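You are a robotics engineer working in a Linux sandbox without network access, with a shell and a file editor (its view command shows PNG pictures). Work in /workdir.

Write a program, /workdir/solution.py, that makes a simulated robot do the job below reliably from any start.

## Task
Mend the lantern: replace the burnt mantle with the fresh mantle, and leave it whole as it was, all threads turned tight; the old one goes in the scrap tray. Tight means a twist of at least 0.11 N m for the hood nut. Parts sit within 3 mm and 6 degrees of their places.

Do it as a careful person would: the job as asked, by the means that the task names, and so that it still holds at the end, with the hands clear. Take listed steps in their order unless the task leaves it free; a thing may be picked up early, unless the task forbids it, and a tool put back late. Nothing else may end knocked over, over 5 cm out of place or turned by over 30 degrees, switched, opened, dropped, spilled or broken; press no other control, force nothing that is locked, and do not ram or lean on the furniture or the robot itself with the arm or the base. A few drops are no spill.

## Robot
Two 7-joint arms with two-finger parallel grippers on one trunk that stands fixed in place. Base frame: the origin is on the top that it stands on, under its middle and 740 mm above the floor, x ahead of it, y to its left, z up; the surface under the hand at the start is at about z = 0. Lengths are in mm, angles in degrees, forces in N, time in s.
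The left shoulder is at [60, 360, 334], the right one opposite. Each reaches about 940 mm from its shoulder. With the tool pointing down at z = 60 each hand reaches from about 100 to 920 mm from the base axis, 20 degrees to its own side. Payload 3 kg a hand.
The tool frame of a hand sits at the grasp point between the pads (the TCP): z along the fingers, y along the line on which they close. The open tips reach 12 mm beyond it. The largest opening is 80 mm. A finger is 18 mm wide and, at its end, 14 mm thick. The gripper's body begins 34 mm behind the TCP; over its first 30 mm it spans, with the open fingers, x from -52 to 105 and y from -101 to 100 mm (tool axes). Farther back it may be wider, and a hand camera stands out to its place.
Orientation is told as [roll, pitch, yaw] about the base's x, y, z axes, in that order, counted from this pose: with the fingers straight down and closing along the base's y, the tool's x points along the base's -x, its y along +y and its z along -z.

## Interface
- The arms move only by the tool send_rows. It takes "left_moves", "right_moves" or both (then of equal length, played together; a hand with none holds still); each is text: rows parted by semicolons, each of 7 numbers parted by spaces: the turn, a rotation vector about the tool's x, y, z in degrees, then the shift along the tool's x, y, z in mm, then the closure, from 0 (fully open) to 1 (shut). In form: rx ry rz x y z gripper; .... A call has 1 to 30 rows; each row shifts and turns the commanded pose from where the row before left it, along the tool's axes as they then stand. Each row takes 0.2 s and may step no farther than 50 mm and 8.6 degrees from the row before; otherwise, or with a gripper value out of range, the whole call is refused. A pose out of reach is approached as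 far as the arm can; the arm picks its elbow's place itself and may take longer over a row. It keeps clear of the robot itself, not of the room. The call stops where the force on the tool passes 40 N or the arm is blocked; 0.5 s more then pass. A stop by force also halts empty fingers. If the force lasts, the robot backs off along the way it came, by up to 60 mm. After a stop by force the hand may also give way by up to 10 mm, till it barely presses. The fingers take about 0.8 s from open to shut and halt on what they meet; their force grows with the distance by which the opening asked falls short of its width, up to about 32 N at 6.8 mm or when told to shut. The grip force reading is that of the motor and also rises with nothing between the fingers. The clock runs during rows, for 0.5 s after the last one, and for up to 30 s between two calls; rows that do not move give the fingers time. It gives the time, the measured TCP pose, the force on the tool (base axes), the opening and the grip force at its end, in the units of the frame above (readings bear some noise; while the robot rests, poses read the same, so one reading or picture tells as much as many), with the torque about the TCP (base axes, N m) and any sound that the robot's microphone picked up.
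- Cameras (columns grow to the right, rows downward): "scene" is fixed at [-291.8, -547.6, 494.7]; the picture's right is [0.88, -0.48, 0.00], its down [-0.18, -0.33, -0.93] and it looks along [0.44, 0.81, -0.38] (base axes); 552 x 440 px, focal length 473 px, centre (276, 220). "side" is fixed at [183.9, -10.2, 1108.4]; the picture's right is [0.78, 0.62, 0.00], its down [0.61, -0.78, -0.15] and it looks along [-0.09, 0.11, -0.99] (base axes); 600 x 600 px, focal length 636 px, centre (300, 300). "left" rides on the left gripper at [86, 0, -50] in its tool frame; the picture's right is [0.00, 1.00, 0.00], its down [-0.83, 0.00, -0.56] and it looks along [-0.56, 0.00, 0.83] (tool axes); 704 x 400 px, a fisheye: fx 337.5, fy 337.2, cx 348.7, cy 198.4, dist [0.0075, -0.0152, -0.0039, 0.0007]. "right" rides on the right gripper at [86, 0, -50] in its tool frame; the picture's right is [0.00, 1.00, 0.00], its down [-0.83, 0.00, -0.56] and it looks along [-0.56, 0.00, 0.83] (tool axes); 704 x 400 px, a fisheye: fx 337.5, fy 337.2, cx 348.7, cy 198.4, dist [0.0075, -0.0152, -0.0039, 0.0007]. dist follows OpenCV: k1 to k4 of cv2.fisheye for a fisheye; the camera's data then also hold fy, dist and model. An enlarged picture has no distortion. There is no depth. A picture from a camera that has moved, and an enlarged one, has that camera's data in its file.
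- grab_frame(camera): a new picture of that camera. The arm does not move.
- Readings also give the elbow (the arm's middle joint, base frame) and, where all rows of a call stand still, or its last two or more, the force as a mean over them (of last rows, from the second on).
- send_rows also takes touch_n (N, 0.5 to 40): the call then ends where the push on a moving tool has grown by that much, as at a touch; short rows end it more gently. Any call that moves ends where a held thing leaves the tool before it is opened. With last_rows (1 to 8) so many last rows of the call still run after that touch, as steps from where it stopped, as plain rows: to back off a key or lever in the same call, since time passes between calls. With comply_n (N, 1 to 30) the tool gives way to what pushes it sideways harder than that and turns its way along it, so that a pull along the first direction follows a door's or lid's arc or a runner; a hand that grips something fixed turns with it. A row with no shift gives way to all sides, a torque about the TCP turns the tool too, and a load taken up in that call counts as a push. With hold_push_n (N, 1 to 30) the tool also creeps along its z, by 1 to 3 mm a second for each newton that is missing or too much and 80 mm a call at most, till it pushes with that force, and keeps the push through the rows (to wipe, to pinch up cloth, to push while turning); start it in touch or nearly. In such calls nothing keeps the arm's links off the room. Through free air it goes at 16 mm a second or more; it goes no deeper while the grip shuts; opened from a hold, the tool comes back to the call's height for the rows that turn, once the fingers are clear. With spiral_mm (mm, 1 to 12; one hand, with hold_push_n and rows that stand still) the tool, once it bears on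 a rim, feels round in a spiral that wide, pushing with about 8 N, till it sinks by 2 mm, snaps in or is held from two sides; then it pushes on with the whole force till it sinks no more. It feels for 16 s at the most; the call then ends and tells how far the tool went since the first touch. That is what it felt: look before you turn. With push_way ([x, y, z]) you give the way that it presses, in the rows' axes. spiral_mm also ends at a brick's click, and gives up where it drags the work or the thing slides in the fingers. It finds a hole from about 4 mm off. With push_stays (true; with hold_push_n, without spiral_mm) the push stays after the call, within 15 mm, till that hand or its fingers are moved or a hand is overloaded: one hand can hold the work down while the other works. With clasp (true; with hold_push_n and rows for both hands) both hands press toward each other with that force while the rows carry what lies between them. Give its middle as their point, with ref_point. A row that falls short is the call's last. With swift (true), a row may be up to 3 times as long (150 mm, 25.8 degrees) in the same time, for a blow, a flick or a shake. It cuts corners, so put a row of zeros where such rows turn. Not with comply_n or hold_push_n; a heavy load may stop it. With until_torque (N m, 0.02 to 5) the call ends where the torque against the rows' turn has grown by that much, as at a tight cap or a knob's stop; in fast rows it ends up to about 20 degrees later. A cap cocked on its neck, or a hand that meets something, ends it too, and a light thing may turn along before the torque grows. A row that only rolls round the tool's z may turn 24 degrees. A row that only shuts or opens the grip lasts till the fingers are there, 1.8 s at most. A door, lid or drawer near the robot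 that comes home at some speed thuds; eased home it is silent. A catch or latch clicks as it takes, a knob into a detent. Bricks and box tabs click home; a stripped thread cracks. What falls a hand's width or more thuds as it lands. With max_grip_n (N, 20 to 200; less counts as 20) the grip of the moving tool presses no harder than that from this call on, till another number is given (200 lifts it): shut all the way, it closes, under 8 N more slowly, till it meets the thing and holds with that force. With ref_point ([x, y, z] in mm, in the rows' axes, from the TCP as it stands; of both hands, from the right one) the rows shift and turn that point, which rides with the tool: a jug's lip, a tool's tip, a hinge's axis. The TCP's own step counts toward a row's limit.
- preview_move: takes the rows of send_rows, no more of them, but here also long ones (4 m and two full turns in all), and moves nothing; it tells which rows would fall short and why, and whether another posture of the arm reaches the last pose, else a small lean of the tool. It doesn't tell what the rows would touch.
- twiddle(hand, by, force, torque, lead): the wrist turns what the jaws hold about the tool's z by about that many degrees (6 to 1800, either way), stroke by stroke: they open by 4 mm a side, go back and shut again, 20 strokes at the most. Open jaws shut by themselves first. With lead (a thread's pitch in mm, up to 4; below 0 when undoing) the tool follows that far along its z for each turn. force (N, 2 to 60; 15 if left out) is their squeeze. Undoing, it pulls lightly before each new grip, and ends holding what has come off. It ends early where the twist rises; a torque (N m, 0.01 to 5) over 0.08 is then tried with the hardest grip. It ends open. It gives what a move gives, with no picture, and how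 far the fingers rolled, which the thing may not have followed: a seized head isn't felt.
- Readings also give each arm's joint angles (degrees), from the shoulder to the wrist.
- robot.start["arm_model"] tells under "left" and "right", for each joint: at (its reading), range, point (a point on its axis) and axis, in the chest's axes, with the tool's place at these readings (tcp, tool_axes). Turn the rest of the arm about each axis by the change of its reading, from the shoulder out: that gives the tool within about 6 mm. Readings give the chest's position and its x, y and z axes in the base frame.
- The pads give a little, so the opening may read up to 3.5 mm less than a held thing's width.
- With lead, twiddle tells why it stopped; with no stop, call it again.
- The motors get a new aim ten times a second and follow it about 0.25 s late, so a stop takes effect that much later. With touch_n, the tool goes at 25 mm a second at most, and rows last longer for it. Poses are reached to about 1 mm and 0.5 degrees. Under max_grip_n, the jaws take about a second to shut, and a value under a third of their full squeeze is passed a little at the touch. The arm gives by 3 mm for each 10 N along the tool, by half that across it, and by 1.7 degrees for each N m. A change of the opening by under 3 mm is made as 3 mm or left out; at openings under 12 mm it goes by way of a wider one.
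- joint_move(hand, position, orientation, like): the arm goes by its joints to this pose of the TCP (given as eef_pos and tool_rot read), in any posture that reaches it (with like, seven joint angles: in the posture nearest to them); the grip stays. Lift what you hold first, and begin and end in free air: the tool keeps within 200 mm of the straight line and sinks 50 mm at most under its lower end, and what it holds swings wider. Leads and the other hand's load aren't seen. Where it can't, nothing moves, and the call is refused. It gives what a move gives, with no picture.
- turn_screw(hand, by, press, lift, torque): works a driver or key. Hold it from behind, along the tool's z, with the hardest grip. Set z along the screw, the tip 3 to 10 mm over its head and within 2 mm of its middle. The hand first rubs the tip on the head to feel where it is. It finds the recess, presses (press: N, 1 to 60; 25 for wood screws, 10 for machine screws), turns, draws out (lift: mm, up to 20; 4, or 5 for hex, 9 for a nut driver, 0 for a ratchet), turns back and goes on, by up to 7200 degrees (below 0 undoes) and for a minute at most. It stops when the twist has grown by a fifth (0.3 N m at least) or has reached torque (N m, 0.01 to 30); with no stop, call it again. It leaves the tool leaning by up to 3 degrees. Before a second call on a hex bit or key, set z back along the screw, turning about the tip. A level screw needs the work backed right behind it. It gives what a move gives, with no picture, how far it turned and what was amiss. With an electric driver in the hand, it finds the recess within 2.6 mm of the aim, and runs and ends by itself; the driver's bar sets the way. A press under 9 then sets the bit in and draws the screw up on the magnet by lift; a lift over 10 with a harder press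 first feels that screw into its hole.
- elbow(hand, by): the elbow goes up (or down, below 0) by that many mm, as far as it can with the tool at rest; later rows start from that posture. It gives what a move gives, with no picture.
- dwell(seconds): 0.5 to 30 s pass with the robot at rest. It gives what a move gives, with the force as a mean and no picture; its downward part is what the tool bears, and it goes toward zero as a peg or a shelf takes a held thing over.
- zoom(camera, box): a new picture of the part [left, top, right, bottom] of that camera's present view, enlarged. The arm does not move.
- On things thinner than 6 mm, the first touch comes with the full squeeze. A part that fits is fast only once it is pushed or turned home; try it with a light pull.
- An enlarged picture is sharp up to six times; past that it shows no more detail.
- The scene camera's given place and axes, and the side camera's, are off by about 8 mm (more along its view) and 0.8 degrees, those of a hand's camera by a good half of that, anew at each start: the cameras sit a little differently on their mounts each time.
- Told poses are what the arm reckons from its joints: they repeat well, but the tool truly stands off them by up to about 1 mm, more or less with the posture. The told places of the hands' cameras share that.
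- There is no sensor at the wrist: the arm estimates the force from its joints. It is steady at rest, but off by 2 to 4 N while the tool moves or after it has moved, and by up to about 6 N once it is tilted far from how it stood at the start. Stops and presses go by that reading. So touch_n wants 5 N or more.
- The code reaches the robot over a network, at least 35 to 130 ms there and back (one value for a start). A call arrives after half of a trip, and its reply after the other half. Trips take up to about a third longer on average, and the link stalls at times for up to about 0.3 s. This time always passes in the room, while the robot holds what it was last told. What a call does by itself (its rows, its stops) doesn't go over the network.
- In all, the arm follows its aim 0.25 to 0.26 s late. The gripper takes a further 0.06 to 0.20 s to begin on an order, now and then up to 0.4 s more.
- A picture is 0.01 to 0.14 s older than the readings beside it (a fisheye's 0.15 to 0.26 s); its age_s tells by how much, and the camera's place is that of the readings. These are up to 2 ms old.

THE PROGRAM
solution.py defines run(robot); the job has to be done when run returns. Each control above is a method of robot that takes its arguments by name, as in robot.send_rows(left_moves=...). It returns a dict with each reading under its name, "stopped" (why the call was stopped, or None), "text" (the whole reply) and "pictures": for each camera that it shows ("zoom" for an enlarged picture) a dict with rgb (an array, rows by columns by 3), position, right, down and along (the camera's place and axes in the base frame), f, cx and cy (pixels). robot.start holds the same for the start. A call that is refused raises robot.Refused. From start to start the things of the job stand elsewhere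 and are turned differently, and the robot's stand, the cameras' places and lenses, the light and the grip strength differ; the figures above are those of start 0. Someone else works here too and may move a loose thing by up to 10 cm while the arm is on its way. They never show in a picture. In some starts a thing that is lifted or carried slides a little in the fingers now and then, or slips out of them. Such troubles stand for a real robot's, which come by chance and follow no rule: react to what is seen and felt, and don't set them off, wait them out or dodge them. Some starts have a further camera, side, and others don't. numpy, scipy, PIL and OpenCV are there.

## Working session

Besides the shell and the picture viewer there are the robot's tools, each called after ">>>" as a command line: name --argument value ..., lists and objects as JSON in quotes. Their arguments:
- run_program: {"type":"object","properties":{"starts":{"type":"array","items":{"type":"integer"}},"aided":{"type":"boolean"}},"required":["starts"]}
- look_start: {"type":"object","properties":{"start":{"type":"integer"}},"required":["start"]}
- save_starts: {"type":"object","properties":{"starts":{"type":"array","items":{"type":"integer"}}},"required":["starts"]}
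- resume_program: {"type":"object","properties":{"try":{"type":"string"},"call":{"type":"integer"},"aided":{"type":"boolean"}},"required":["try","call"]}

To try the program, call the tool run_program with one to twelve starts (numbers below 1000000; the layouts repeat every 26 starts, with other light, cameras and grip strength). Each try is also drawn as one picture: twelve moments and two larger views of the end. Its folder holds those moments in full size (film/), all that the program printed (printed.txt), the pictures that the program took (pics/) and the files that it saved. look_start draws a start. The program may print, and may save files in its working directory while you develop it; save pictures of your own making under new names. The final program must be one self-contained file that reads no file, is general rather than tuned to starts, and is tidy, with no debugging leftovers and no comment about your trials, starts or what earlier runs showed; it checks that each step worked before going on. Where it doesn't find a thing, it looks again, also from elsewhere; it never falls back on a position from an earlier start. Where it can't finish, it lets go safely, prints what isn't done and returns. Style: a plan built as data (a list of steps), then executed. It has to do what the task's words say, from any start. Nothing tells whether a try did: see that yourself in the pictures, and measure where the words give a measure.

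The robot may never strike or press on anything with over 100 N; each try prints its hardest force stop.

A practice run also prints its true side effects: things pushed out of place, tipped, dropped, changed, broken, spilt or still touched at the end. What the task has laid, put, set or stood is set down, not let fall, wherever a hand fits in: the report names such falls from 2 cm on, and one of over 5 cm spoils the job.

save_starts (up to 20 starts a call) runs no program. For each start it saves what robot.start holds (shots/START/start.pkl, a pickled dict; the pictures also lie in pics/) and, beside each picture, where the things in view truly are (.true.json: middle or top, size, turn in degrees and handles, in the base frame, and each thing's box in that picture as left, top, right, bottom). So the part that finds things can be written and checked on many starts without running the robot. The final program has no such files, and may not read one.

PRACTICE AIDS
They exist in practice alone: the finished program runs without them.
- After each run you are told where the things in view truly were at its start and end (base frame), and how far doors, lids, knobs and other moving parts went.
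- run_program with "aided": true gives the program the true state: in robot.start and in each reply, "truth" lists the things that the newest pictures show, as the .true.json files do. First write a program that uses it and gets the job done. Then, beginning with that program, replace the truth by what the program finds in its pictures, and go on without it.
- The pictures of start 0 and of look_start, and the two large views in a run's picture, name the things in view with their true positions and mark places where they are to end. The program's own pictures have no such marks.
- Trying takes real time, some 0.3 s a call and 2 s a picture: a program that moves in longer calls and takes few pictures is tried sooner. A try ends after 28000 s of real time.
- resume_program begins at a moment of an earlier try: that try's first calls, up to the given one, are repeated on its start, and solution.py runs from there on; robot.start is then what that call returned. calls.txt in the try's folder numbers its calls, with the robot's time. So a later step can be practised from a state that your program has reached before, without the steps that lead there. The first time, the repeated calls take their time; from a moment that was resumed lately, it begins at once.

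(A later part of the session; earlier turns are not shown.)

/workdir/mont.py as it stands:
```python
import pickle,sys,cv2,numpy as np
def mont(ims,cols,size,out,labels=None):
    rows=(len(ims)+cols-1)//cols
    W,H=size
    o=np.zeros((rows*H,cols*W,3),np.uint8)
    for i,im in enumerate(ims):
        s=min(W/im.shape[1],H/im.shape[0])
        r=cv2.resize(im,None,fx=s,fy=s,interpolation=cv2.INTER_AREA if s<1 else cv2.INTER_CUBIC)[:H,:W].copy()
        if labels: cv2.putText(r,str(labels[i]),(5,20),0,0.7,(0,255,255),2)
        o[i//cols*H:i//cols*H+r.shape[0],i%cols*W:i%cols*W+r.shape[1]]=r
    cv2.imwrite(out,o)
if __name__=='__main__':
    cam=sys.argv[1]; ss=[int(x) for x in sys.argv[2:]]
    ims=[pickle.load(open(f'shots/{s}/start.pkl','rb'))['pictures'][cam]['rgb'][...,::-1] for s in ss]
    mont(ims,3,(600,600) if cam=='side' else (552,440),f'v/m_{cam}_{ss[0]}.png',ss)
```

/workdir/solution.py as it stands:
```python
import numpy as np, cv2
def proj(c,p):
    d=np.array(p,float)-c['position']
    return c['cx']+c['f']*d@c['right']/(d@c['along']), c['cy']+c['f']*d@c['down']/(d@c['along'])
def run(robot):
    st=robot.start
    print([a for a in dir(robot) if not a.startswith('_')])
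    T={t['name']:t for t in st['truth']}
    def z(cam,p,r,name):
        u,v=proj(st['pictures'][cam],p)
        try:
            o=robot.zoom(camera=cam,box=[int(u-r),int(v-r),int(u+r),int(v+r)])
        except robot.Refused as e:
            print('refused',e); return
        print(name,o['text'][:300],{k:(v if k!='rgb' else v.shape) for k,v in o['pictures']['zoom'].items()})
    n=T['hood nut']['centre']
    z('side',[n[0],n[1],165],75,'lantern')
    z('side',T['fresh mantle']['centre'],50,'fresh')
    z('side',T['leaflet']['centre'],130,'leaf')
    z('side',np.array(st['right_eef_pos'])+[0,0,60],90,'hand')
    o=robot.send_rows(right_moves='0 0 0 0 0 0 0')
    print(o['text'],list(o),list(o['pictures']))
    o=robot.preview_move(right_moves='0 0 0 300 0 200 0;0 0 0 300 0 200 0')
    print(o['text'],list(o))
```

View /workdir/v/a.png

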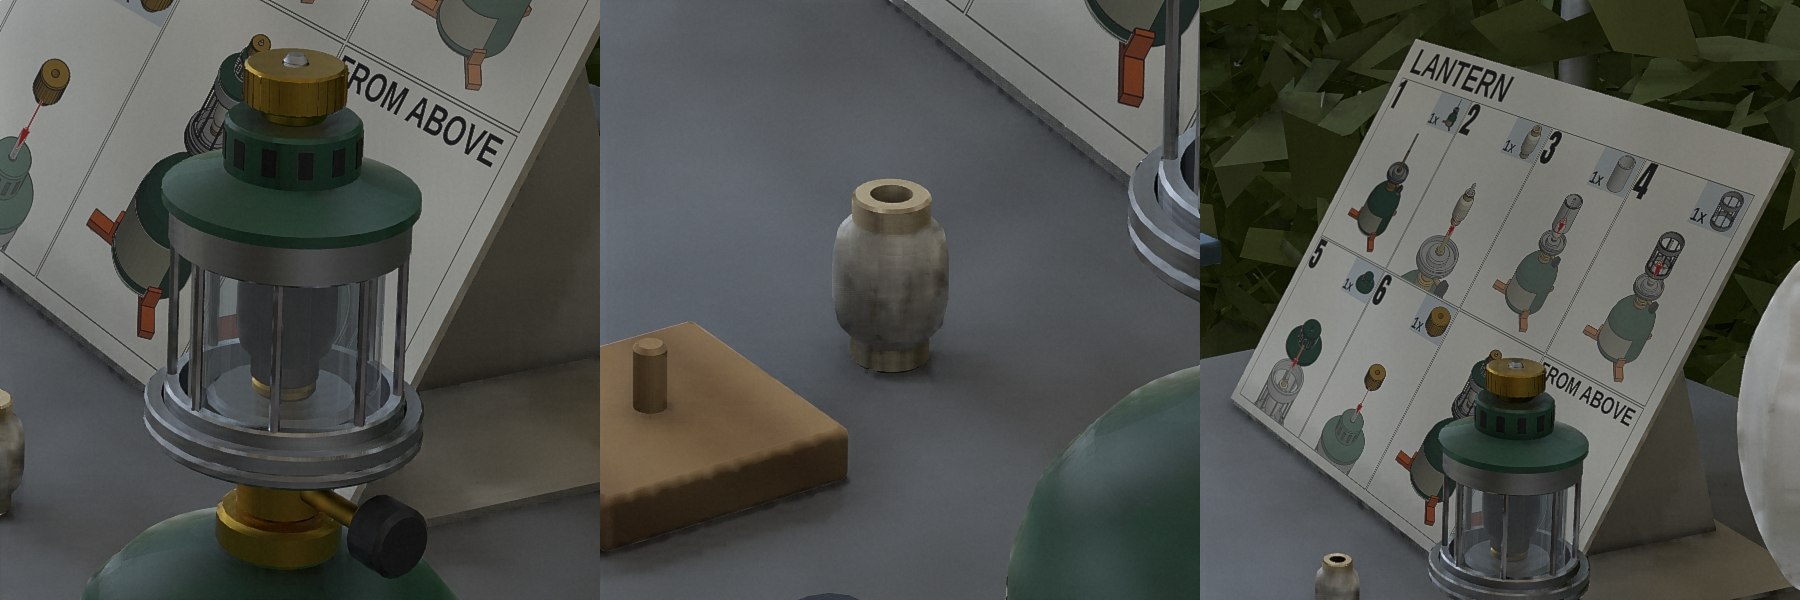

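```bash
cd /workdir; cat > lib0.py <<'E'
import numpy as np, cv2, pickle, time
from scipy.spatial.transform import Rotation as Rot
R0=np.diag([-1.,1,-1])
def unit(v):
    v=np.asarray(v,float); return v/np.linalg.norm(v)
def rpy2R(a): return Rot.from_euler('xyz',a,degrees=True).as_matrix()@R0
def R2rpy(R): return Rot.from_matrix(R@R0).as_euler('xyz',degrees=True)
def rotv(v): return Rot.from_rotvec(v,degrees=True).as_matrix()
def toolR(head,tilt):
    """camera side of the hand faces heading (deg); fingers lean by tilt toward heading"""
    return rotv([0,0,head-180])@rotv([0,tilt,0])@R0
CAMP=np.array([86,0,-50.]); CAMR=np.array([[0,1,0],[-0.826,0,-0.5636],[-0.5636,0,0.826]]).T
class Arm:
    def __init__(s,st,h):
        m=st['arm_model'][h]; s.h=h
        c=np.array(st['chest position']); s.at=np.array(m['at']); s.rng=np.array(m['range'])
        s.P=np.array(m['point'])+c; s.A=np.array([unit(a) for a in m['axis']]); s.tcp=np.array(m['tcp'])+c
        s.R=Rot.from_matrix(np.array(m['tool_axes']).T).as_matrix()
    def fk(s,q):
        R=np.eye(3);t=np.zeros(3);P=[];A=[]
        for i in range(7):
            P.append(R@s.P[i]+t);A.append(R@s.A[i])
            r=rotv(s.A[i]*(q[i]-s.at[i])); t=t+R@(s.P[i]-r@s.P[i]); R=R@r
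        return R@s.tcp+t,R@s.R,np.array(P),np.array(A)
    def ik(s,p,R,q0,n=60):
        q=np.array(q0,float); mid=s.rng.mean(1); half=(s.rng[:,1]-s.rng[:,0])/2
        for k in range(n):
            t,r,P,A=s.fk(q)
            e=np.r_[(p-t)/300,Rot.from_matrix(R@r.T).as_rotvec()]
            if np.abs(e).max()<1e-3 and k>n//2: break
            J=np.r_[np.cross(A,t-P).T/300,A.T]
            Ji=J.T@np.linalg.inv(J@J.T+1e-3*np.eye(6))
            g=-((q-mid)/half)**5*0.3*(k<n//2)
            d=Ji@e+(np.eye(7)-Ji@J)@g
            d*=min(1,0.4/np.abs(d).max())
            q=np.clip(q+np.degrees(d),s.rng[:,0]+3,s.rng[:,1]-3)
        return q,np.abs(e).max()<3e-3
class Bot:
    def __init__(s,robot):
        s.r=robot; s.o=robot.start; s.arm={h:Arm(robot.start,h) for h in('left','right')} if 'arm_model' in robot.start else None
        s.grip={h:1-s.o[h+'_grip_width']/80 if s.o[h+'_finger_force']<5 else 1 for h in('left','right')}
        s.grip={h:float(np.clip(v,0,1)) for h,v in s.grip.items()}
    def pose(s,h): return np.array(s.o[h+'_eef_pos']),rpy2R(s.o[h+'_tool_rot'])
    def q(s,h): return np.array(s.o[h+'_joint angles'])
    def say(s,h,tag):
        o=s.o
        extra=[l for l in o['text'].split('\n') if not l.startswith(('left_','right_','chest','time','left joints','right joints'))]
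        print(f"{tag:14s} t={o['time']} p={o[h+'_eef_pos']} r={o[h+'_tool_rot']} F={o[h+'_force']} M={o[h+'_moment']} w={o[h+'_grip_width']} g={o[h+'_finger_force']} q={o[h+'_joint angles']}",o['stopped'],extra)
    def rows(s,h,p,R,step=30,turn=6):
        p0,r0=s.pose(h)
        rv=Rot.from_matrix(r0.T@R).as_rotvec(degrees=True)
        n=int(max(1,np.ceil(np.linalg.norm(p-p0)/step),np.ceil(np.linalg.norm(rv)/turn)))
        out=[];r=r0
        for i in range(n):
            out.append(list(rv/n)+list(r.T@(p-p0)/n)+[s.grip[h]]); r=r@rotv(rv/n)
        return out
    def send(s,h,rows,**k):
        for i in range(0,len(rows),30):
            s.o=s.r.send_rows(**{h+'_moves':';'.join(' '.join('%.3f'%v for v in r) for r in rows[i:i+30])},**k)
            if s.o['stopped']: break
    def line(s,h,p,R=None,step=30,turn=6,tag='line',**k):
        p=np.array(p,float)
        s.send(h,s.rows(h,p,s.pose(h)[1] if R is None else R,step,turn),**k); s.say(h,tag+str(np.round(p,1).tolist()))
    def jaw(s,h,w,**k):
        s.grip[h]=float(np.clip(1-w/80,0,1)); s.send(h,[[0]*6+[s.grip[h]]],**k); s.say(h,'jaw')
    def jm(s,h,p,R,tag='jm',q0=None):
        p=np.array(p,float)
        q,ok=s.arm[h].ik(p,R,s.q(h) if q0 is None else q0)
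        try:
            s.o=s.r.joint_move(hand=h,position=[float(v) for v in p],orientation=[float(v) for v in R2rpy(R)],like=[float(v) for v in q])
            s.say(h,tag); print('     like',np.round(q,1),ok); return True
        except s.r.Refused as e:
            print('refused',tag,e,np.round(q),ok); return False
    def look(s,h,eye,target,flip=False,**k):
        al=unit(np.array(target,float)-eye); right=unit(np.cross(al,[0,0,1.]))*(-1 if flip else 1)
        C=np.array([right,np.cross(al,right),al]).T
        R=C@np.linalg.inv(CAMR); R=Rot.from_matrix(R).as_matrix()
        return s.jm(h,np.array(eye,float)-R@CAMP,R,**k)
    def grab(s,c): return s.r.grab_frame(camera=c)['pictures'][c]
    def campose(s,h):
        p,R=s.pose(h)
        C=R@CAMR
        return dict(s.r.start['pictures'].get(h,FISH),position=p+R@CAMP,right=C[:,0],down=C[:,1],along=C[:,2])
    def zoom(s,c,p,rad):
        cam=s.campose(c) if c in('left','right') else s.r.start['pictures'][c]
        u,v=proj(cam,p); r=max(cam['f']*rad/np.linalg.norm(np.array(p)-cam['position']),20)
        H,W=(400,704) if c in('left','right') else cam['rgb'].shape[:2]
        box=[int(np.clip(x,0,m)) for x,m in((u-r,W),(v-r,H),(u+r,W),(v+r,H))]
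        try:
            o=s.r.zoom(camera=c,box=box); print('zoom',c,box,o['text'][:60],o['pictures']['zoom']['rgb'].shape); return o['pictures']['zoom']
        except s.r.Refused as e: print('zoom refused',box,e)
FISH=dict(f=337.5,fy=337.2,cx=348.7,cy=198.4,dist=[0.0075,-0.0152,-0.0039,0.0007],model='fisheye')
def proj(c,p):
    d=np.asarray(p,float)-c['position']; x,y,z=d@c['right'],d@c['down'],d@c['along']
    if c.get('model')=='fisheye':
        r=np.hypot(x,y)+1e-9; th=np.arctan2(r,z); k=c['dist']; td=th*(1+k[0]*th**2+k[1]*th**4+k[2]*th**6+k[3]*th**8)
        return c['cx']+c['f']*td*x/r,c['cy']+c['fy']*td*y/r
    return c['cx']+c['f']*x/z,c['cy']+c['f']*y/z
E
cat > e.py <<'E'
def run(robot):
    b=Bot(robot); T={t['name']:t for t in robot.start['truth']}
    b.line('right',[420,-100,380],toolR(180,0))
    b.look('left',[420,300,450],[420,-100,450],flip=True)
    b.grab('left'); b.zoom('left',[400,-100,450],130)
    b.line('right',[420,-100,380],toolR(90,0))
    b.zoom('left',[420,-100,450],130)
    b.line('right',[420,-250,380],toolR(180,0))
    b.look('left',[330,250,500],[0,0,300],flip=True); b.grab('left')
    b.jm('left',[450,450,450],toolR(180,0))
    b.look('right',[330,-200,200],[190,50,170],flip=True); b.grab('right'); b.zoom('right',[190,50,170],65); b.zoom('right',[190,50,60],90)
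    b.zoom('right',T['fresh mantle']['centre'],30)
E
cat lib0.py e.py > solution.py
```

```text
(no output)
```

>>> run_program --starts '[1]' --aided true

```text
start 1: the program ran to its end; ended at 21 s after 15 calls; force stops 0; side effects: none; picture: runs/005_start1/film.png
truly, at the start (base frame, mm): fresh mantle middle [223.0, 303.0, 19.0], turned 158.0 degrees; lantern globe middle [190.0, 50.0, 157.0], turned -90.0 degrees; globe guard middle [190.0, 50.0, 158.0], turned -90.0 degrees; lantern hood middle [190.0, 50.0, 198.0], turned -90.0 degrees; hood nut middle [190.0, 50.0, 216.0], turned -90.0 degrees; burnt mantle middle [190.0, 50.0, 159.0], turned -90.0 degrees; scrap tray inside top [241.0, -202.0, 4.0], turned -79.0 degrees; leaflet middle [556.0, 349.0, 133.0], turned -79.0 degrees
truly, at the end (base frame, mm): fresh mantle middle [223.0, 303.0, 19.0], turned 158.0 degrees; lantern globe middle [190.0, 50.0, 157.0], turned -90.0 degrees; globe guard middle [190.0, 50.0, 158.0], turned -90.0 degrees; lantern hood middle [190.0, 50.0, 198.0], turned -90.0 degrees; hood nut middle [190.0, 50.0, 216.0], turned -90.0 degrees; burnt mantle middle [190.0, 50.0, 159.0], turned -90.0 degrees; scrap tray inside top [241.0, -202.0, 4.0], turned -79.0 degrees; scrap tray middle [241.0, -202.0, 15.0], turned -79.0 degrees; lantern base middle [209.0, 50.0, 113.0], turned -90.0 degrees; leaflet middle [556.0, 349.0, 133.0], turned -79.0 degrees; mantle block middle [180.0, 250.0, 13.0], turned -90.0 degrees
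line[420.0, -100.0, 380.0] t=1.4 p=[419.9, -100.3, 379.5] r=[0.0, -0.2, 0.0] F=[2.2, -0.7, -1.0] M=[-0.08, 0.33, -0.06] w=80.0 g=0.1 q=[26.6, -20.2, 8.3, 132.8, 3.1, 67.1, 33.2] None []
jm             t=4.3 p=[420.0, 209.5, 492.5] r=[0.2, -55.7, -90.2] F=[2.6, 0.5, 0.3] M=[-0.18, 0.21, -0.35] w=80.0 g=0.0 q=[45.2, -46.6, -33.8, 143.2, 32.6, 63.0, -84.9] None []
     like [ 45.4 -46.7 -34.1 143.1  32.3  63.1 -84.6] True
zoom left [222, 88, 441, 308] 2.93 times; it has an f, cx and cy of its own (704, 704, 3)
line[420.0, -100.0, 380.0] t=8.0 p=[420.3, -100.3, 379.4] r=[-0.1, -0.1, -90.0] F=[0.5, -0.2, 0.3] M=[-0.25, 0.05, 0.03] w=80.0 g=0.0 q=[12.6, -21.3, 20.8, 132.4, 8.0, 67.9, 119.1] None []
zoom left [238, 88, 458, 308] 2.97 times; it has an f, cx and cy of its own (704, 704, 3)
line[420.0, -250.0, 380.0] t=11.8 p=[419.4, -250.0, 379.3] r=[0.3, 0.0, -0.1] F=[0.7, 1.4, -0.7] M=[-0.5, 0.11, 0.06] w=80.0 g=0.0 q=[22.2, -32.7, -4.6, 143.3, -2.4, 69.3, 19.3] None []
jm             t=13.4 p=[250.3, 189.9, 499.3] r=[0.1, -29.9, -142.9] F=[1.5, -0.1, -1.6] M=[0.2, 0.13, 0.04] w=80.0 g=0.1 q=[52.2, -51.7, -19.7, 137.4, 14.0, 98.9, -100.8] None []
     like [  52.1  -51.5  -19.7  137.3   14.    99.1 -101. ] True
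jm             t=16.5 p=[450.0, 450.6, 449.7] r=[0.1, 0.0, -0.1] F=[-0.1, -1.1, 0.2] M=[0.33, -0.13, 0.22] w=80.0 g=0.1 q=[-2.6, -29.3, -8.4, 130.1, -4.2, 78.9, -9.2] None []
     like [ -2.6 -29.2  -8.4 130.   -4.2  79.   -9.1] True
jm             t=20.2 p=[284.0, -118.0, 233.5] r=[0.1, -49.5, 119.2] F=[0.0, -1.7, 0.7] M=[0.04, 0.1, -0.07] w=80.0 g=0.1 q=[77.5, -43.5, -57.1, 169.3, 22.3, 40.1, -107.4] None []
     like [  77.8  -43.6  -57.6  169.3   22.3   40.1 -107.6] True
zoom right [272, 122, 424, 275] 4.44 times; it has an f, cx and cy of its own (704, 704, 3)
zoom right [253, 0, 443, 176] 3.17 times; it has an f, cx and cy of its own (704, 704, 3)
zoom right [231, 97, 271, 137] 7.78 times; it has an f, cx and cy of its own (704, 704, 3)
```

```bash
cd /workdir; ls runs/005_start1/pics; python3 -c "
import cv2,glob
from mont import mont
fs=sorted(glob.glob('runs/005_start1/pics/*.png'))[4:]
ims=[cv2.imread(f)[::-1,::-1] for f in fs]
mont(ims[:4],2,(704,704),'v/a.png')
mont(ims[4:],2,(704,704),'v/b.png')
"; cat runs/005_start1/pics/*zoom.json
```

```text
000_left.json
000_left.png
000_right.json
000_right.png
000_scene.json
000_scene.png
000_side.json
000_side.png
003_left.json
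003_left.png
004_zoom.json
004_zoom.png
007_zoom.json
007_zoom.png
011_left.json
011_left.png
015_right.json
015_right.png
016_zoom.json
016_zoom.png
017_zoom.json
017_zoom.png
018_zoom.json
018_zoom.png
{"position": [420.6, 299.6, 449.1], "right": [1.0, -0.0006, 0.0031], "down": [-0.0031, -0.0013, 1.0], "along": [-0.0006, -1.0, -0.0013], "f": 989.8, "cx": 410.5, "cy": 353.2, "age_s": 0.188}{"position": [420.5, 299.6, 449.2], "right": [1.0, 0.0, 0.0024], "down": [-0.0024, -0.0017, 1.0], "along": [0.0, -1.0, -0.0017], "f": 1002.4, "cx": 354.4, "cy": 353.2, "age_s": 0.2}{"position": [331.2, -200.0, 200.8], "right": [-0.8732, -0.4874, 0.0005], "down": [-0.0532, 0.0965, 0.9939], "along": [-0.4844, 0.8679, -0.1102], "f": 1499.3, "cx": 355.2, "cy": 351.5, "age_s": 0.184}{"position": [331.2, -200.1, 200.8], "right": [-0.8733, -0.4872, 0.0007], "down": [-0.0531, 0.0966, 0.9939], "along": [-0.4843, 0.868, -0.1103], "f": 1068.3, "cx": 354.5, "cy": 755.4, "age_s": 0.165}{"position": [331.2, -200.1, 200.8], "right": [-0.8734, -0.4872, 0.0007], "down": [-0.0531, 0.0967, 0.9939], "along": [-0.4842, 0.868, -0.1103], "f": 2626.2, "cx": 1155.6, "cy": 1022.4, "age_s": 0.168}
```

View /workdir/v/a.png

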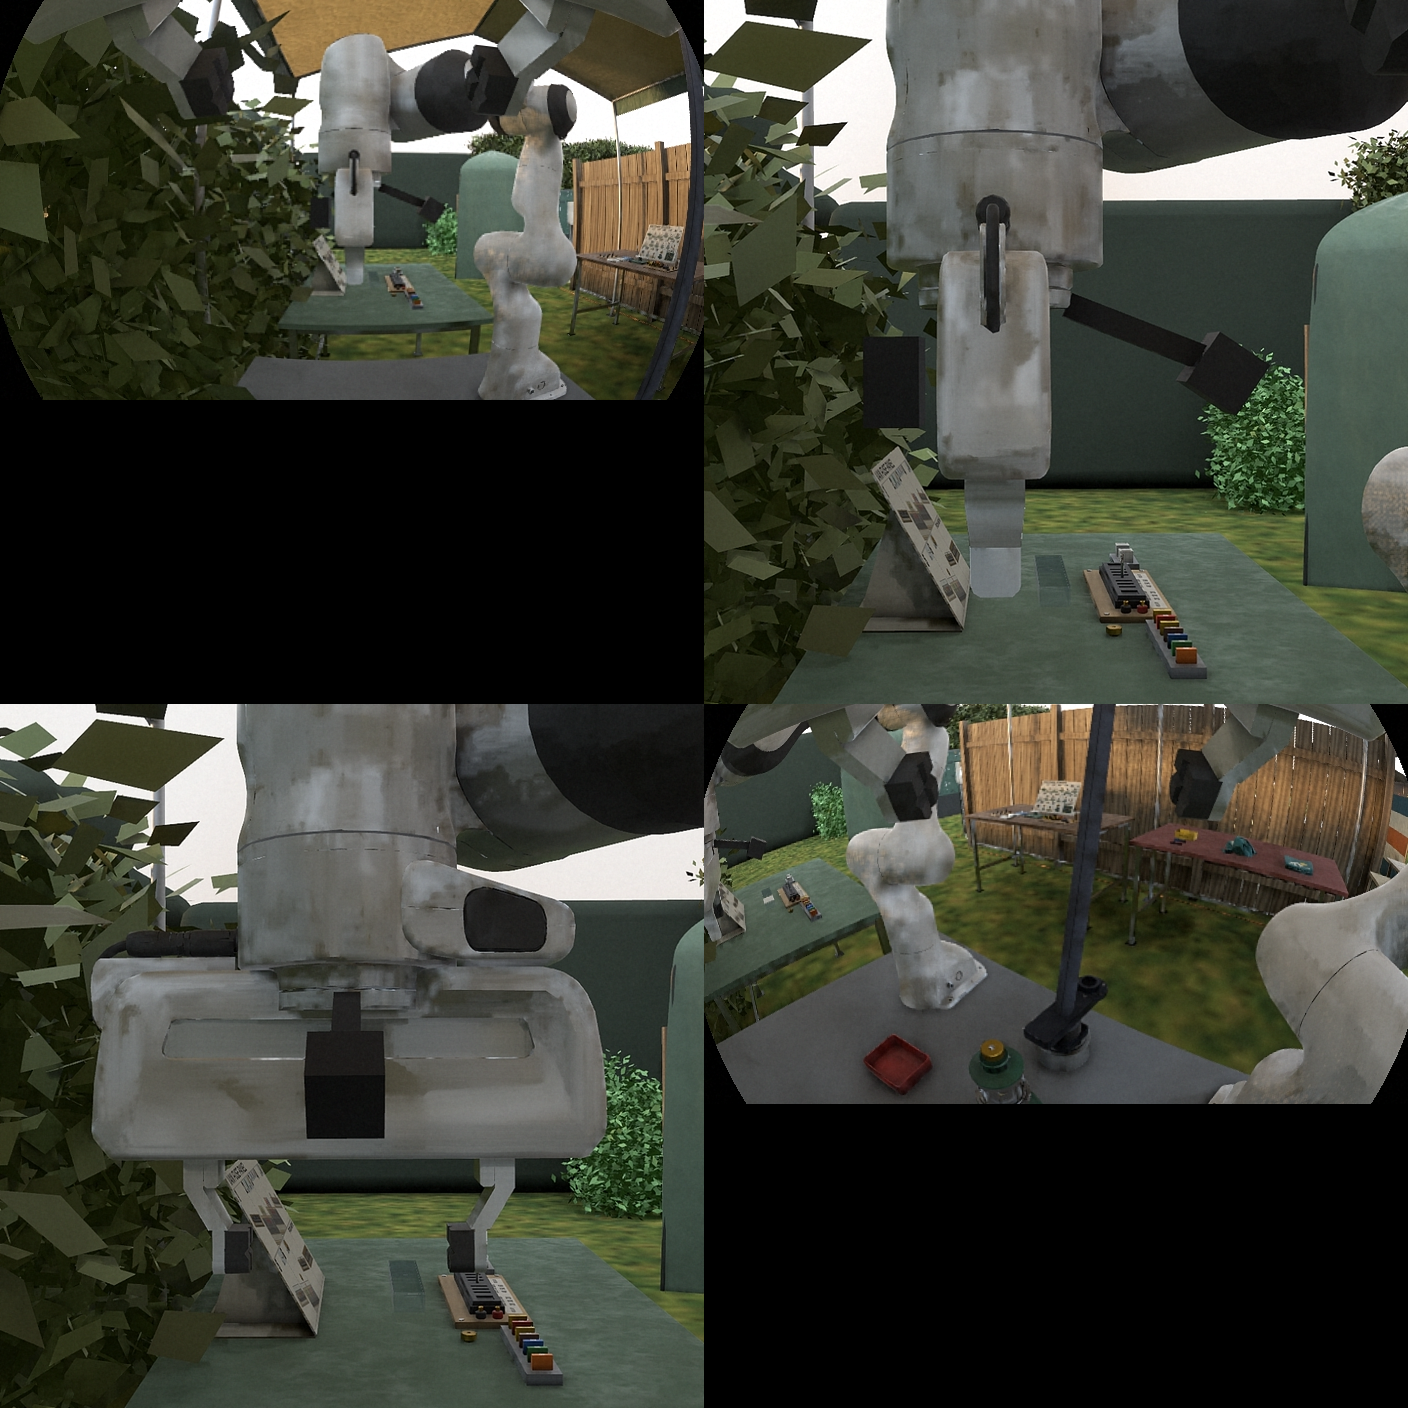

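View /workdir/v/b.png

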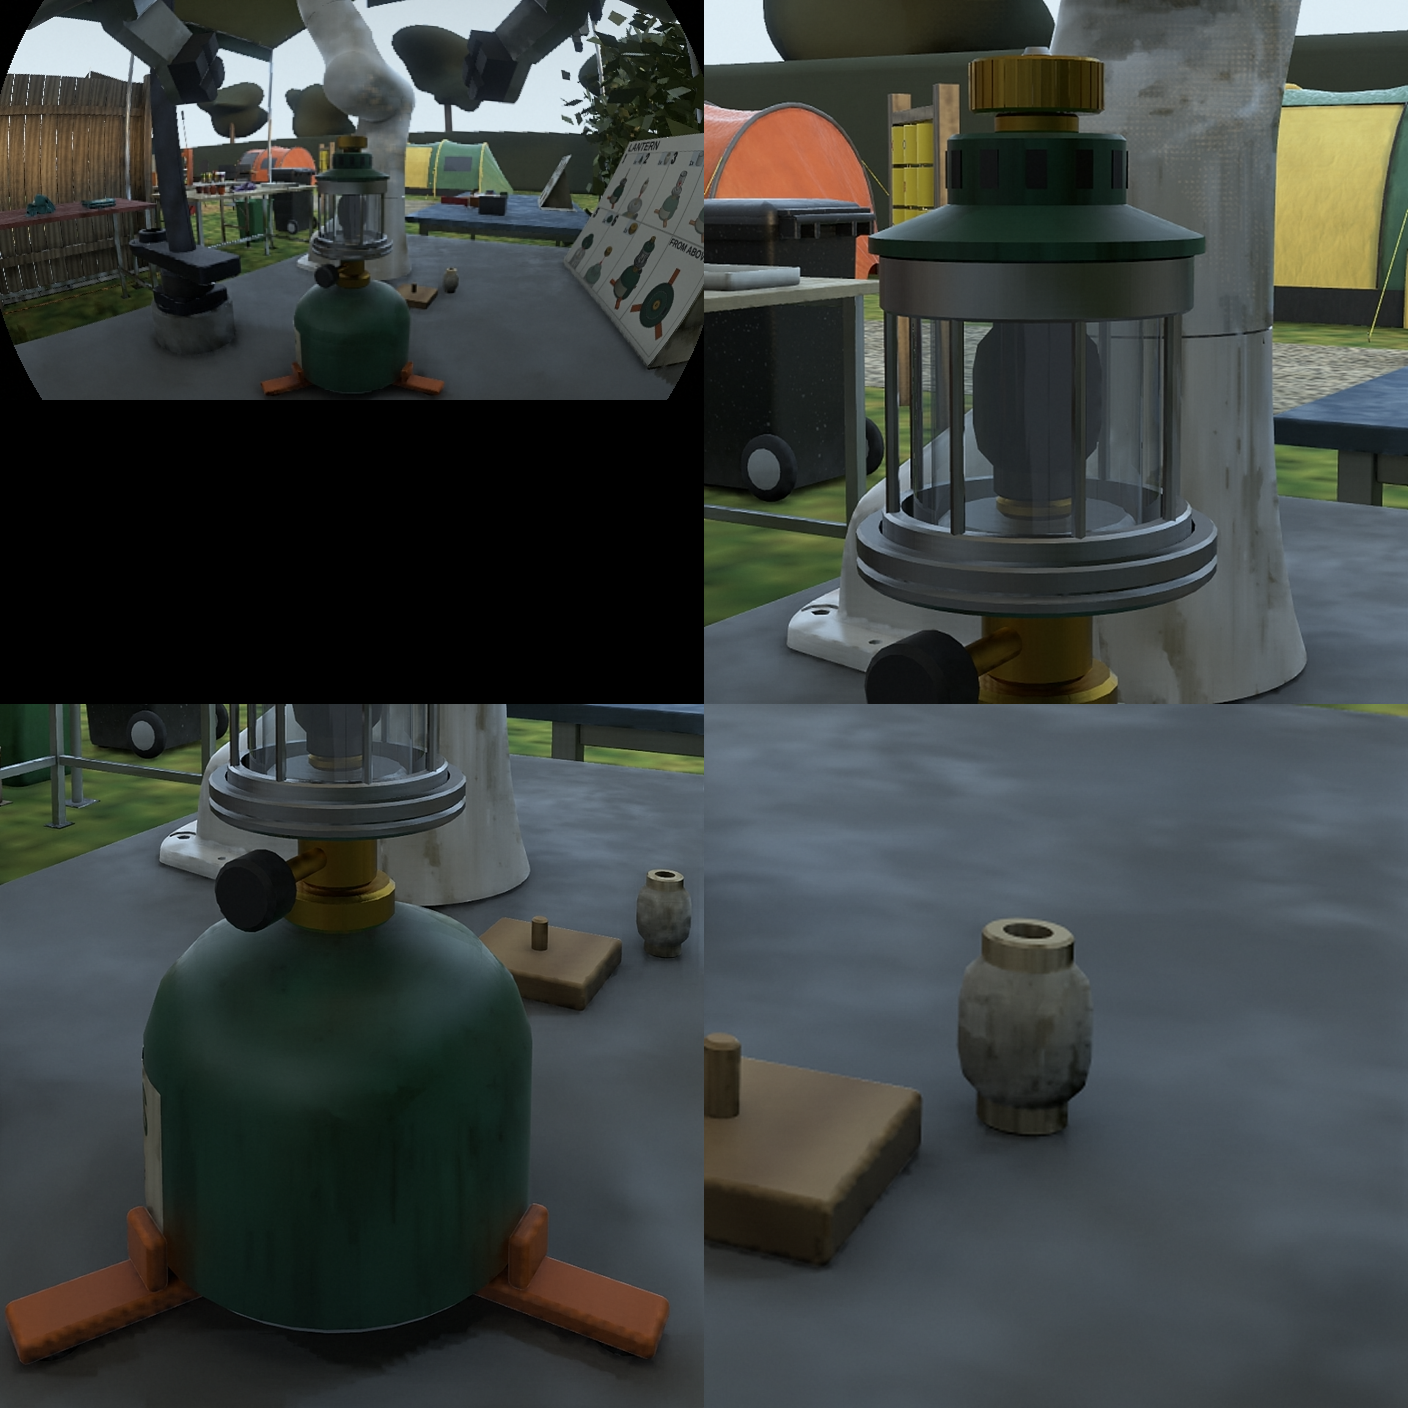

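```bash
cd /workdir; cat > e.py <<'E'
def tr(b,cam='side',names=None):
    o=b.r.grab_frame(camera=cam)
    print('   TRUTH',[(t['name'],t.get('centre'),t['yaw'],t.get('tilt')) for t in o['truth'] if t['name'] not in('leaflet','scrap tray inside') and (names is None or any(n in t['name'] for n in names))])
def run(robot):
    b=Bot(robot); h='right'
    L=np.array([190,50,0.])
    R=toolR(180+30,0)
    b.jm('left',[450,450,450],toolR(180,0))
    b.jm(h,L+[0,0,330],R); b.grab(h); b.zoom(h,L+[0,0,210],50)
    b.line(h,L+[0,0,260],R); b.jaw(h,45)
    b.line(h,L+[0,0,224],R,step=10); b.line(h,L+[0,0,224],R,step=10)
    b.grab(h)
    b.jaw(h,0); tr(b,names=['nut','base'])
    for i in range(3):
        b.send(h,[[0,0,-5,0,0,0,1]]*2); b.say(h,'turn')
    tr(b,names=['nut','base','hood'])
    for i in range(4):
        b.o=robot.twiddle(hand=h,by=-360,lead=-1.5,force=20); b.say(h,'twiddle'); tr(b,names=['nut','base','hood'])
        if b.o[h+'_finger_force']>5: break
    b.zoom('side',L+[0,0,220],60)
E
cat lib0.py e.py > solution.py
```

```text
(no output)
```

>>> run_program --starts '[1]' --aided true

```text
start 1: the program ran to its end; ended at 137 s after 24 calls; force stops 0; side effects: none; picture: runs/006_start1/film.png
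truly, at the start (base frame, mm): fresh mantle middle [223.0, 303.0, 19.0], turned 158.0 degrees; lantern globe middle [190.0, 50.0, 157.0], turned -90.0 degrees; globe guard middle [190.0, 50.0, 158.0], turned -90.0 degrees; lantern hood middle [190.0, 50.0, 198.0], turned -90.0 degrees; hood nut middle [190.0, 50.0, 216.0], turned -90.0 degrees; burnt mantle middle [190.0, 50.0, 159.0], turned -90.0 degrees; scrap tray inside top [241.0, -202.0, 4.0], turned -79.0 degrees; leaflet middle [556.0, 349.0, 133.0], turned -79.0 degrees
truly, at the end (base frame, mm): fresh mantle middle [223.0, 303.0, 19.0], turned 158.0 degrees; lantern globe middle [190.0, 50.0, 157.0], turned -90.0 degrees; globe guard middle [190.0, 50.0, 158.0], turned -90.0 degrees; lantern hood middle [190.0, 50.0, 198.0], turned -90.0 degrees; hood nut middle [190.0, 50.0, 220.0], turned -60.0 degrees; burnt mantle middle [190.0, 50.0, 159.0], turned -90.0 degrees; scrap tray inside top [241.0, -202.0, 4.0], turned -79.0 degrees; lantern base middle [209.0, 50.0, 113.0], turned -90.0 degrees; mantle block middle [180.0, 250.0, 13.0], turned -90.0 degrees; scrap tray middle [241.0, -202.0, 15.0], turned -79.0 degrees; leaflet middle [556.0, 349.0, 133.0], turned -79.0 degrees
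=[190.1, 49.8, 223.4] r=[-0.4, -0.2, 30.0] F=[0.1, 1.3, 0.3] M=[-0.33, 0.03, 0.08] w=24.3 g=33.1 q=[40.1, -12.4, 33.0, 148.2, 9.3, 42.8, 35.5] None []
   TRUTH [('hood nut', [190.0, 49.0, 216.0], -90.0, 0), ('lantern base', [209.0, 50.0, 113.0], -90.0, 0)]
turn           t=9.6 p=[190.1, 49.7, 223.5] r=[-0.3, 0.0, 39.8] F=[1.1, 1.1, 0.1] M=[-0.06, 0.19, 0.22] w=24.3 g=33.4 q=[41.3, -12.3, 31.7, 148.2, 9.1, 42.8, 25.9] None []
turn           t=10.6 p=[190.1, 50.2, 223.3] r=[-0.4, 0.1, 50.0] F=[-1.0, 0.4, 1.3] M=[-0.11, -0.1, 0.19] w=24.3 g=32.6 q=[42.4, -12.0, 30.7, 148.1, 8.4, 42.8, 16.3] None []
turn           t=11.6 p=[190.4, 49.7, 223.4] r=[-0.3, 0.0, 59.9] F=[2.7, 2.7, 0.7] M=[0.01, 0.23, 0.0] w=24.3 g=33.2 q=[43.6, -12.0, 29.4, 148.3, 8.2, 42.6, 6.5] None []
   TRUTH [('lantern hood', [190.0, 50.0, 198.0], -90.0, 0), ('hood nut', [190.0, 50.0, 216.0], -60.0, 0), ('lantern base', [209.0, 50.0, 113.0], -90.0, 0)]
twiddle        t=36.0 p=[190.1, 50.5, 224.4] r=[0.4, 0.0, -119.9] F=[1.2, 0.1, -0.7] M=[0.0, 0.11, 0.09] w=38.5 g=0.0 q=[60.7, -10.8, 12.0, 148.2, 2.8, 42.5, -169.7] None ['fingers rolled: -360.0', 'strokes: 3']
   TRUTH [('lantern hood', [190.0, 50.0, 198.0], -90.0, 0), ('hood nut', [190.0, 50.0, 217.0], -60.0, 0), ('lantern base', [209.0, 50.0, 113.0], -90.0, 0)]
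twiddle        t=69.4 p=[189.9, 50.4, 224.8] r=[0.2, 0.0, -119.9] F=[0.9, 0.2, -1.6] M=[-0.37, 0.21, 0.2] w=38.5 g=0.1 q=[59.9, -10.9, 12.8, 148.2, 3.3, 42.5, -170.1] None ['fingers rolled: -360.0', 'strokes: 3']
   TRUTH [('lantern hood', [190.0, 50.0, 198.0], -90.0, 0), ('hood nut', [190.0, 50.0, 218.0], -60.0, 0), ('lantern base', [209.0, 50.0, 113.0], -90.0, 0)]
twiddle        t=103.0 p=[190.3, 50.8, 225.8] r=[0.1, 0.1, -119.9] F=[1.7, 0.3, -1.6] M=[-0.3, 0.35, 0.01] w=38.5 g=0.1 q=[59.4, -11.0, 13.3, 148.2, 3.5, 42.5, -170.2] None ['fingers rolled: -360.0', 'strokes: 3']
   TRUTH [('lantern hood', [190.0, 50.0, 198.0], -90.0, 0), ('hood nut', [190.0, 50.0, 219.0], -60.0, 0), ('lantern base', [209.0, 50.0, 113.0], -90.0, 0)]
twiddle        t=136.6 p=[190.0, 50.2, 226.1] r=[-0.2, 0.4, -120.0] F=[0.1, -0.2, -0.5] M=[-0.17, 0.17, 0.04] w=38.5 g=0.1 q=[59.6, -11.3, 13.0, 148.5, 4.0, 42.2, -170.6] None ['fingers rolled: -360.0', 'strokes: 3']
   TRUTH [('lantern hood', [190.0, 50.0, 198.0], -90.0, 0), ('hood nut', [190.0, 50.0, 220.0], -60.0, 0), ('lantern base', [209.0, 50.0, 113.0], -90.0, 0)]
zoom side [274, 324, 364, 414] 6.67 times; it has an f, cx and cy of its own (600, 600, 3)
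```

```bash
cd /workdir; cat runs/006_start1/printed.txt | cut -c1-250 | head -9; cat runs/006_start1/calls.txt | tr '\n' ';'; python3 -c "
import cv2,glob
from mont import mont
fs=sorted(glob.glob('runs/006_start1/pics/*.png'))[4:]
fs=[f for f in fs if 'side' not in f]
ims=[cv2.imread(f) for f in fs]
mont(ims,2,(704,600),'v/a.png')
"
cat > e.py <<'E'
def tr(b,cam='side',names=None):
    o=b.r.grab_frame(camera=cam)
    print('   TRUTH',[(t['name'],t.get('centre'),t['yaw'],t.get('tilt')) for t in o['truth'] if t['name'] not in('leaflet','scrap tray inside') and (names is None or any(n in t['name'] for n in names))])
def run(robot):
    print(list(robot.start), list(robot.start['pictures']))
    b=Bot(robot); h='right'
    for i in range(8):
        b.o=robot.twiddle(hand=h,by=-1080,lead=-1.0,force=20); b.say(h,'twiddle'); tr(b,names=['nut','base','hood'])
        if b.o[h+'_finger_force']>5: break
    b.grab(h)
E
cat lib0.py e.py > solution.py
```

```text
jm             t=1.1 p=[450.0, 450.4, 450.2] r=[-0.2, 0.0, 0.0] F=[0.5, -0.7, -1.1] M=[0.3, -0.06, 0.08] w=80.0 g=0.1 q=[0.4, -29.4, -10.8, 129.9, -5.2, 79.2, -8.1] None []
     like [  0.6 -29.5 -10.9 130.   -5.4  79.1  -7.9] True
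jm             t=2.7 p=[189.5, 50.0, 330.1] r=[-0.2, -0.1, 30.1] F=[1.7, 0.7, -0.8] M=[-0.12, 0.19, 0.0] w=80.0 g=0.0 q=[41.8, -23.0, 28.8, 140.0, 12.2, 61.0, 32.4] None []
     like [ 41.6 -23.   28.8 140.   12.4  61.   32.3] True
zoom right [260, 66, 437, 243] 3.68 times; it has an f, cx and cy of its own (704, 704, 3)
line[190.0, 50.0, 260.0] t=4.0 p=[190.1, 50.1, 260.0] r=[0.3, 0.1, 30.0] F=[0.9, -1.0, -1.3] M=[0.05, 0.19, -0.07] w=80.0 g=0.1 q=[41.1, -17.0, 31.2, 146.1, 11.9, 49.0, 33.3] None []
jaw            t=5.2 p=[190.1, 50.1, 260.1] r=[0.3, 0.0, 30.0] F=[0.9, -1.0, -1.4] M=[0.05, 0.18, -0.07] w=45.0 g=0.0 q=[41.1, -17.0, 31.1, 146.1, 11.9, 49.0, 33.3] None []
line[190.0, 50.0, 224.0] t=6.6 p=[190.2, 50.3, 224.2] r=[0.3, 0.1, 30.0] F=[-0.9, 1.6, -0.8] M=[-0.3, -0.06, 0.18] w=45.0 g=0.1 q=[40.3, -12.5, 32.6, 148.2, 10.3, 42.7, 34.7] None []
line[190.0, 50.0, 224.0] t=7.3 p=[190.1, 49.4, 223.0] r=[-0.4, -0.1, 30.0] F=[0.1, 0.4, -0.1] M=[-0.36, 0.07, 0.22] w=45.0 g=0.1 q=[40.1, -12.4, 33.0, 148.2, 9.3, 42.8, 35.5] None []
1 1.1 s joint_move;2 2.7 s joint_move;3 2.7 s grab_frame;4 2.8 s zoom;5 4.0 s send_rows;6 5.2 s send_rows;7 6.6 s send_rows;8 7.3 s send_rows;9 7.4 s grab_frame;10 8.6 s send_rows;11 8.7 s grab_frame;12 9.6 s send_rows;13 10.6 s send_rows;14 11.6 s send_rows;15 11.6 s grab_frame;16 36.0 s twiddle;17 36.0 s grab_frame;18 69.4 s twiddle;19 69.4 s grab_frame;20 103.0 s twiddle;21 103.0 s grab_frame;22 136.6 s twiddle;23 136.6 s grab_frame;24 136.7 s zoom;
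```

View /workdir/v/a.png

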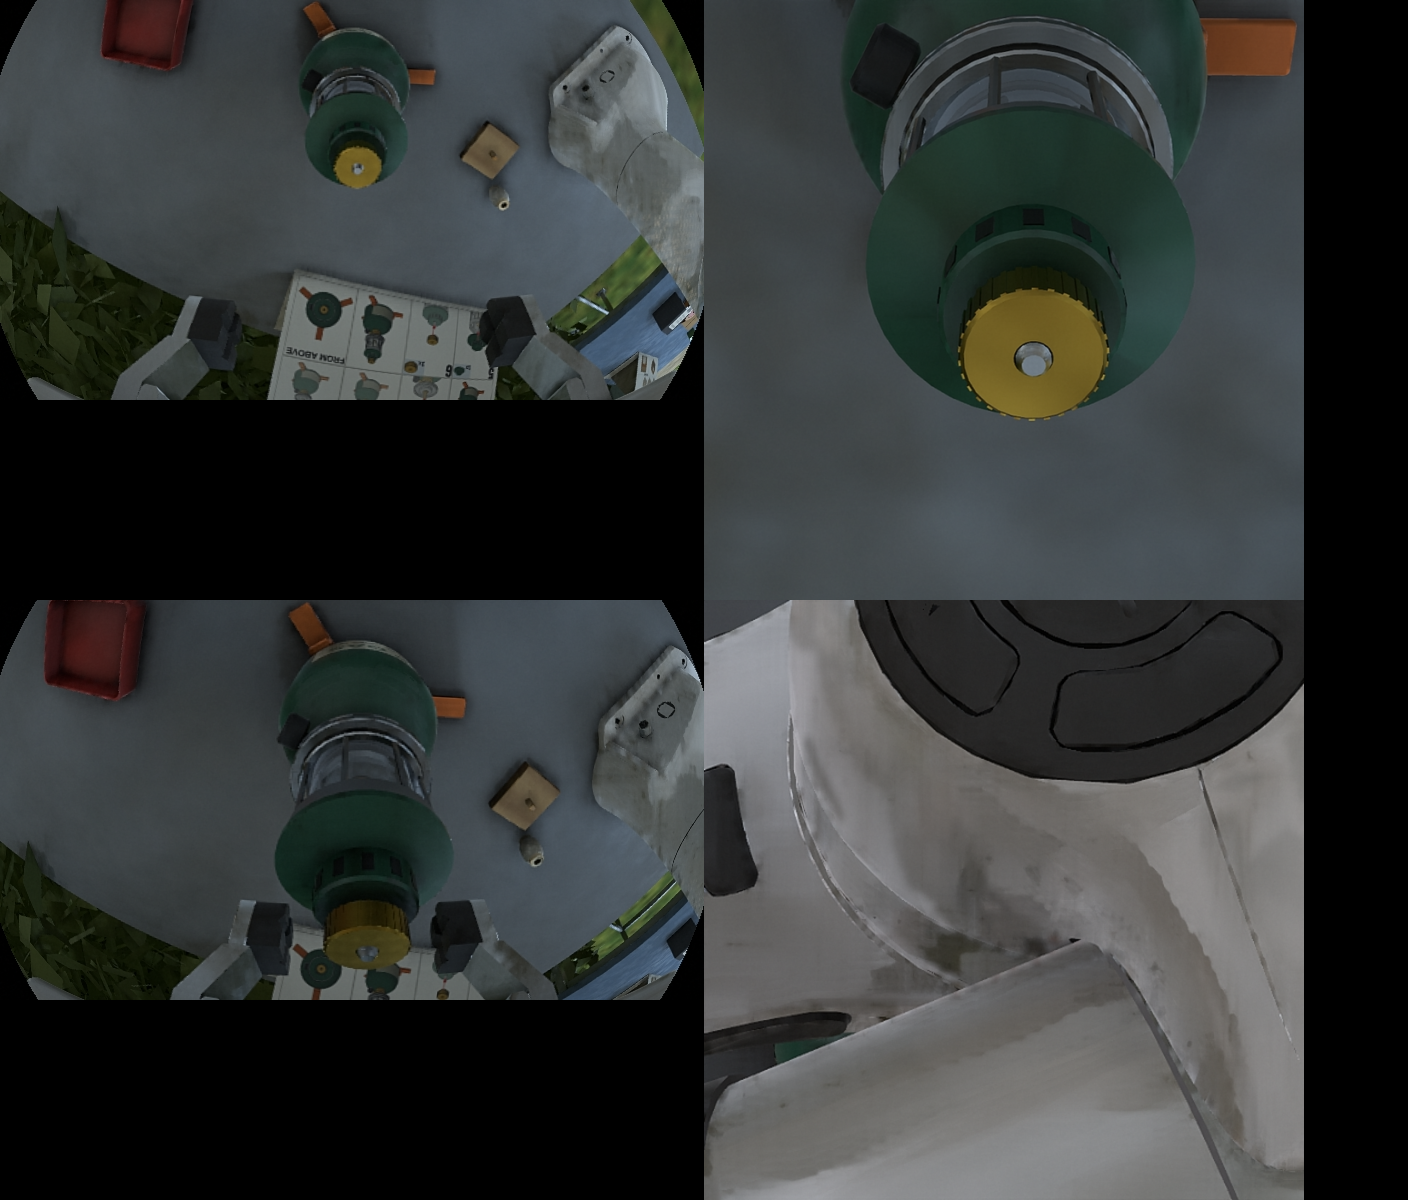

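>>> resume_program --try "006_start1" --call 22 --aided true

```text
start 1: the program ran to its end; ended at 195 s after 3 calls; force stops 0; side effects: lan nut is still touched; picture: runs/007_start1/film.png
truly, at the start (base frame, mm): fresh mantle middle [223.0, 303.0, 19.0], turned 158.0 degrees; lantern globe middle [190.0, 50.0, 157.0], turned -90.0 degrees; globe guard middle [190.0, 50.0, 158.0], turned -90.0 degrees; lantern hood middle [190.0, 50.0, 198.0], turned -90.0 degrees; hood nut middle [190.0, 50.0, 216.0], turned -90.0 degrees; burnt mantle middle [190.0, 50.0, 159.0], turned -90.0 degrees; scrap tray inside top [241.0, -202.0, 4.0], turned -79.0 degrees; leaflet middle [556.0, 349.0, 133.0], turned -79.0 degrees
truly, at the end (base frame, mm): fresh mantle middle [223.0, 303.0, 19.0], turned 158.0 degrees; lantern globe middle [190.0, 50.0, 157.0], turned -90.0 degrees; globe guard middle [190.0, 50.0, 158.0], turned -90.0 degrees; lantern hood middle [190.0, 50.0, 198.0], turned -90.0 degrees; hood nut middle [190.0, 50.0, 227.0], turned -40.0 degrees; burnt mantle middle [190.0, 50.0, 159.0], turned -90.0 degrees; scrap tray inside top [241.0, -202.0, 4.0], turned -79.0 degrees; lantern base middle [209.0, 50.0, 113.0], turned -90.0 degrees; mantle block middle [180.0, 250.0, 13.0], turned -90.0 degrees; scrap tray middle [241.0, -202.0, 15.0], turned -79.0 degrees; leaflet middle [556.0, 349.0, 133.0], turned -79.0 degrees
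['stopped', 'text', 'time', 'left_eef_pos', 'left_tool_rot', 'left_force', 'left_mean force', 'left_moment', 'left_grip_width', 'left_finger_force', 'left_joint angles', 'left_elbow', 'right_eef_pos', 'right_tool_rot', 'right_force', 'right_mean force', 'right_moment', 'right_grip_width', 'right_finger_force', 'right_joint angles', 'right_elbow', 'chest position', 'chest axes', 'fingers rolled', 'strokes', 'truth', 'pictures', 'arm_model'] []
twiddle        t=194.5 p=[189.7, 50.4, 232.5] r=[-0.6, 0.3, -100.0] F=[0.8, 1.2, 0.1] M=[-0.42, 0.05, 0.17] w=24.4 g=19.5 q=[61.4, -11.9, 11.0, 148.0, 4.2, 43.6, -190.8] it has come off its thread and is still held ['fingers rolled: -740.0', 'strokes: 5', 'stopped: it has come off its thread and is still held']
   TRUTH [('lantern hood', [190.0, 50.0, 198.0], -90.0, 0), ('hood nut', [190.0, 50.0, 227.0], -40.0, 0), ('lantern base', [209.0, 50.0, 113.0], -90.0, 0)]
```

```bash
cd /workdir; cat >> lib0.py <<'E'
def tr(b,cam='side',names=None):
    o=b.r.grab_frame(camera=cam)
    print('   TRUTH',[(t['name'],t.get('centre'),t['yaw'],t.get('tilt')) for t in o['truth'] if t['name'] not in('leaflet','scrap tray inside') and (names is None or any(n in t['name'] for n in names))])
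E
cat > e.py <<'E'
def run(robot):
    b=Bot(robot); h='right'; b.grip[h]=1
    L=np.array([190,50,0.]); Z=np.array([0,0,1.])
    p,R=b.pose(h)
    b.look('left',[300,290,270],[190,50,200],flip=True)
    b.zoom('left',L+Z*215,30)
    b.line(h,L+Z*260,step=8); b.zoom('left',L+Z*230,40)
    R=toolR(200,0)
    b.line(h,L+Z*270,R,turn=8); b.zoom(h,L+Z*250,35)
    N=np.array([330,-130,0.])
    b.line(h,N+Z*270); b.line(h,N+Z*30); b.line(h,N+Z*10,step=3,touch_n=5); b.jaw(h,50); b.line(h,N+Z*120); b.zoom(h,N,35)
    b.line(h,N+Z*270); b.line(h,L+Z*290); b.zoom(h,L+Z*205,45); b.jaw(h,55)
    b.line(h,L+Z*210,step=15); b.jaw(h,0,max_grip_n=20); b.line(h,L+Z*265,step=8); b.zoom(h,L+Z*240,45); b.zoom('left',L+Z*210,50)
    H=np.array([330,-30,0.])
    b.line(h,H+Z*265); b.line(h,H+Z*40); b.line(h,H+Z*18,step=3,touch_n=5); b.jaw(h,60); b.line(h,H+Z*130); b.zoom(h,H+Z*10,45)
    b.line(h,H+Z*300)
    R=toolR(200,45)
    b.line(h,L+Z*270,R); b.jaw(h,80); b.zoom(h,L+Z*180,50); b.zoom('left',L+Z*180,60)
    b.line(h,L+Z*180,step=10,touch_n=8); b.grab(h); b.zoom('left',L+Z*200,70)
    b.jaw(h,0); b.line(h,L+Z*290,step=8); b.zoom(h,L+Z*265,60); b.zoom('left',L+Z*180,60);b.zoom('left',L+Z*265,60); tr(b)
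E
cat lib0.py e.py > solution.py
```

```text
(no output)
```

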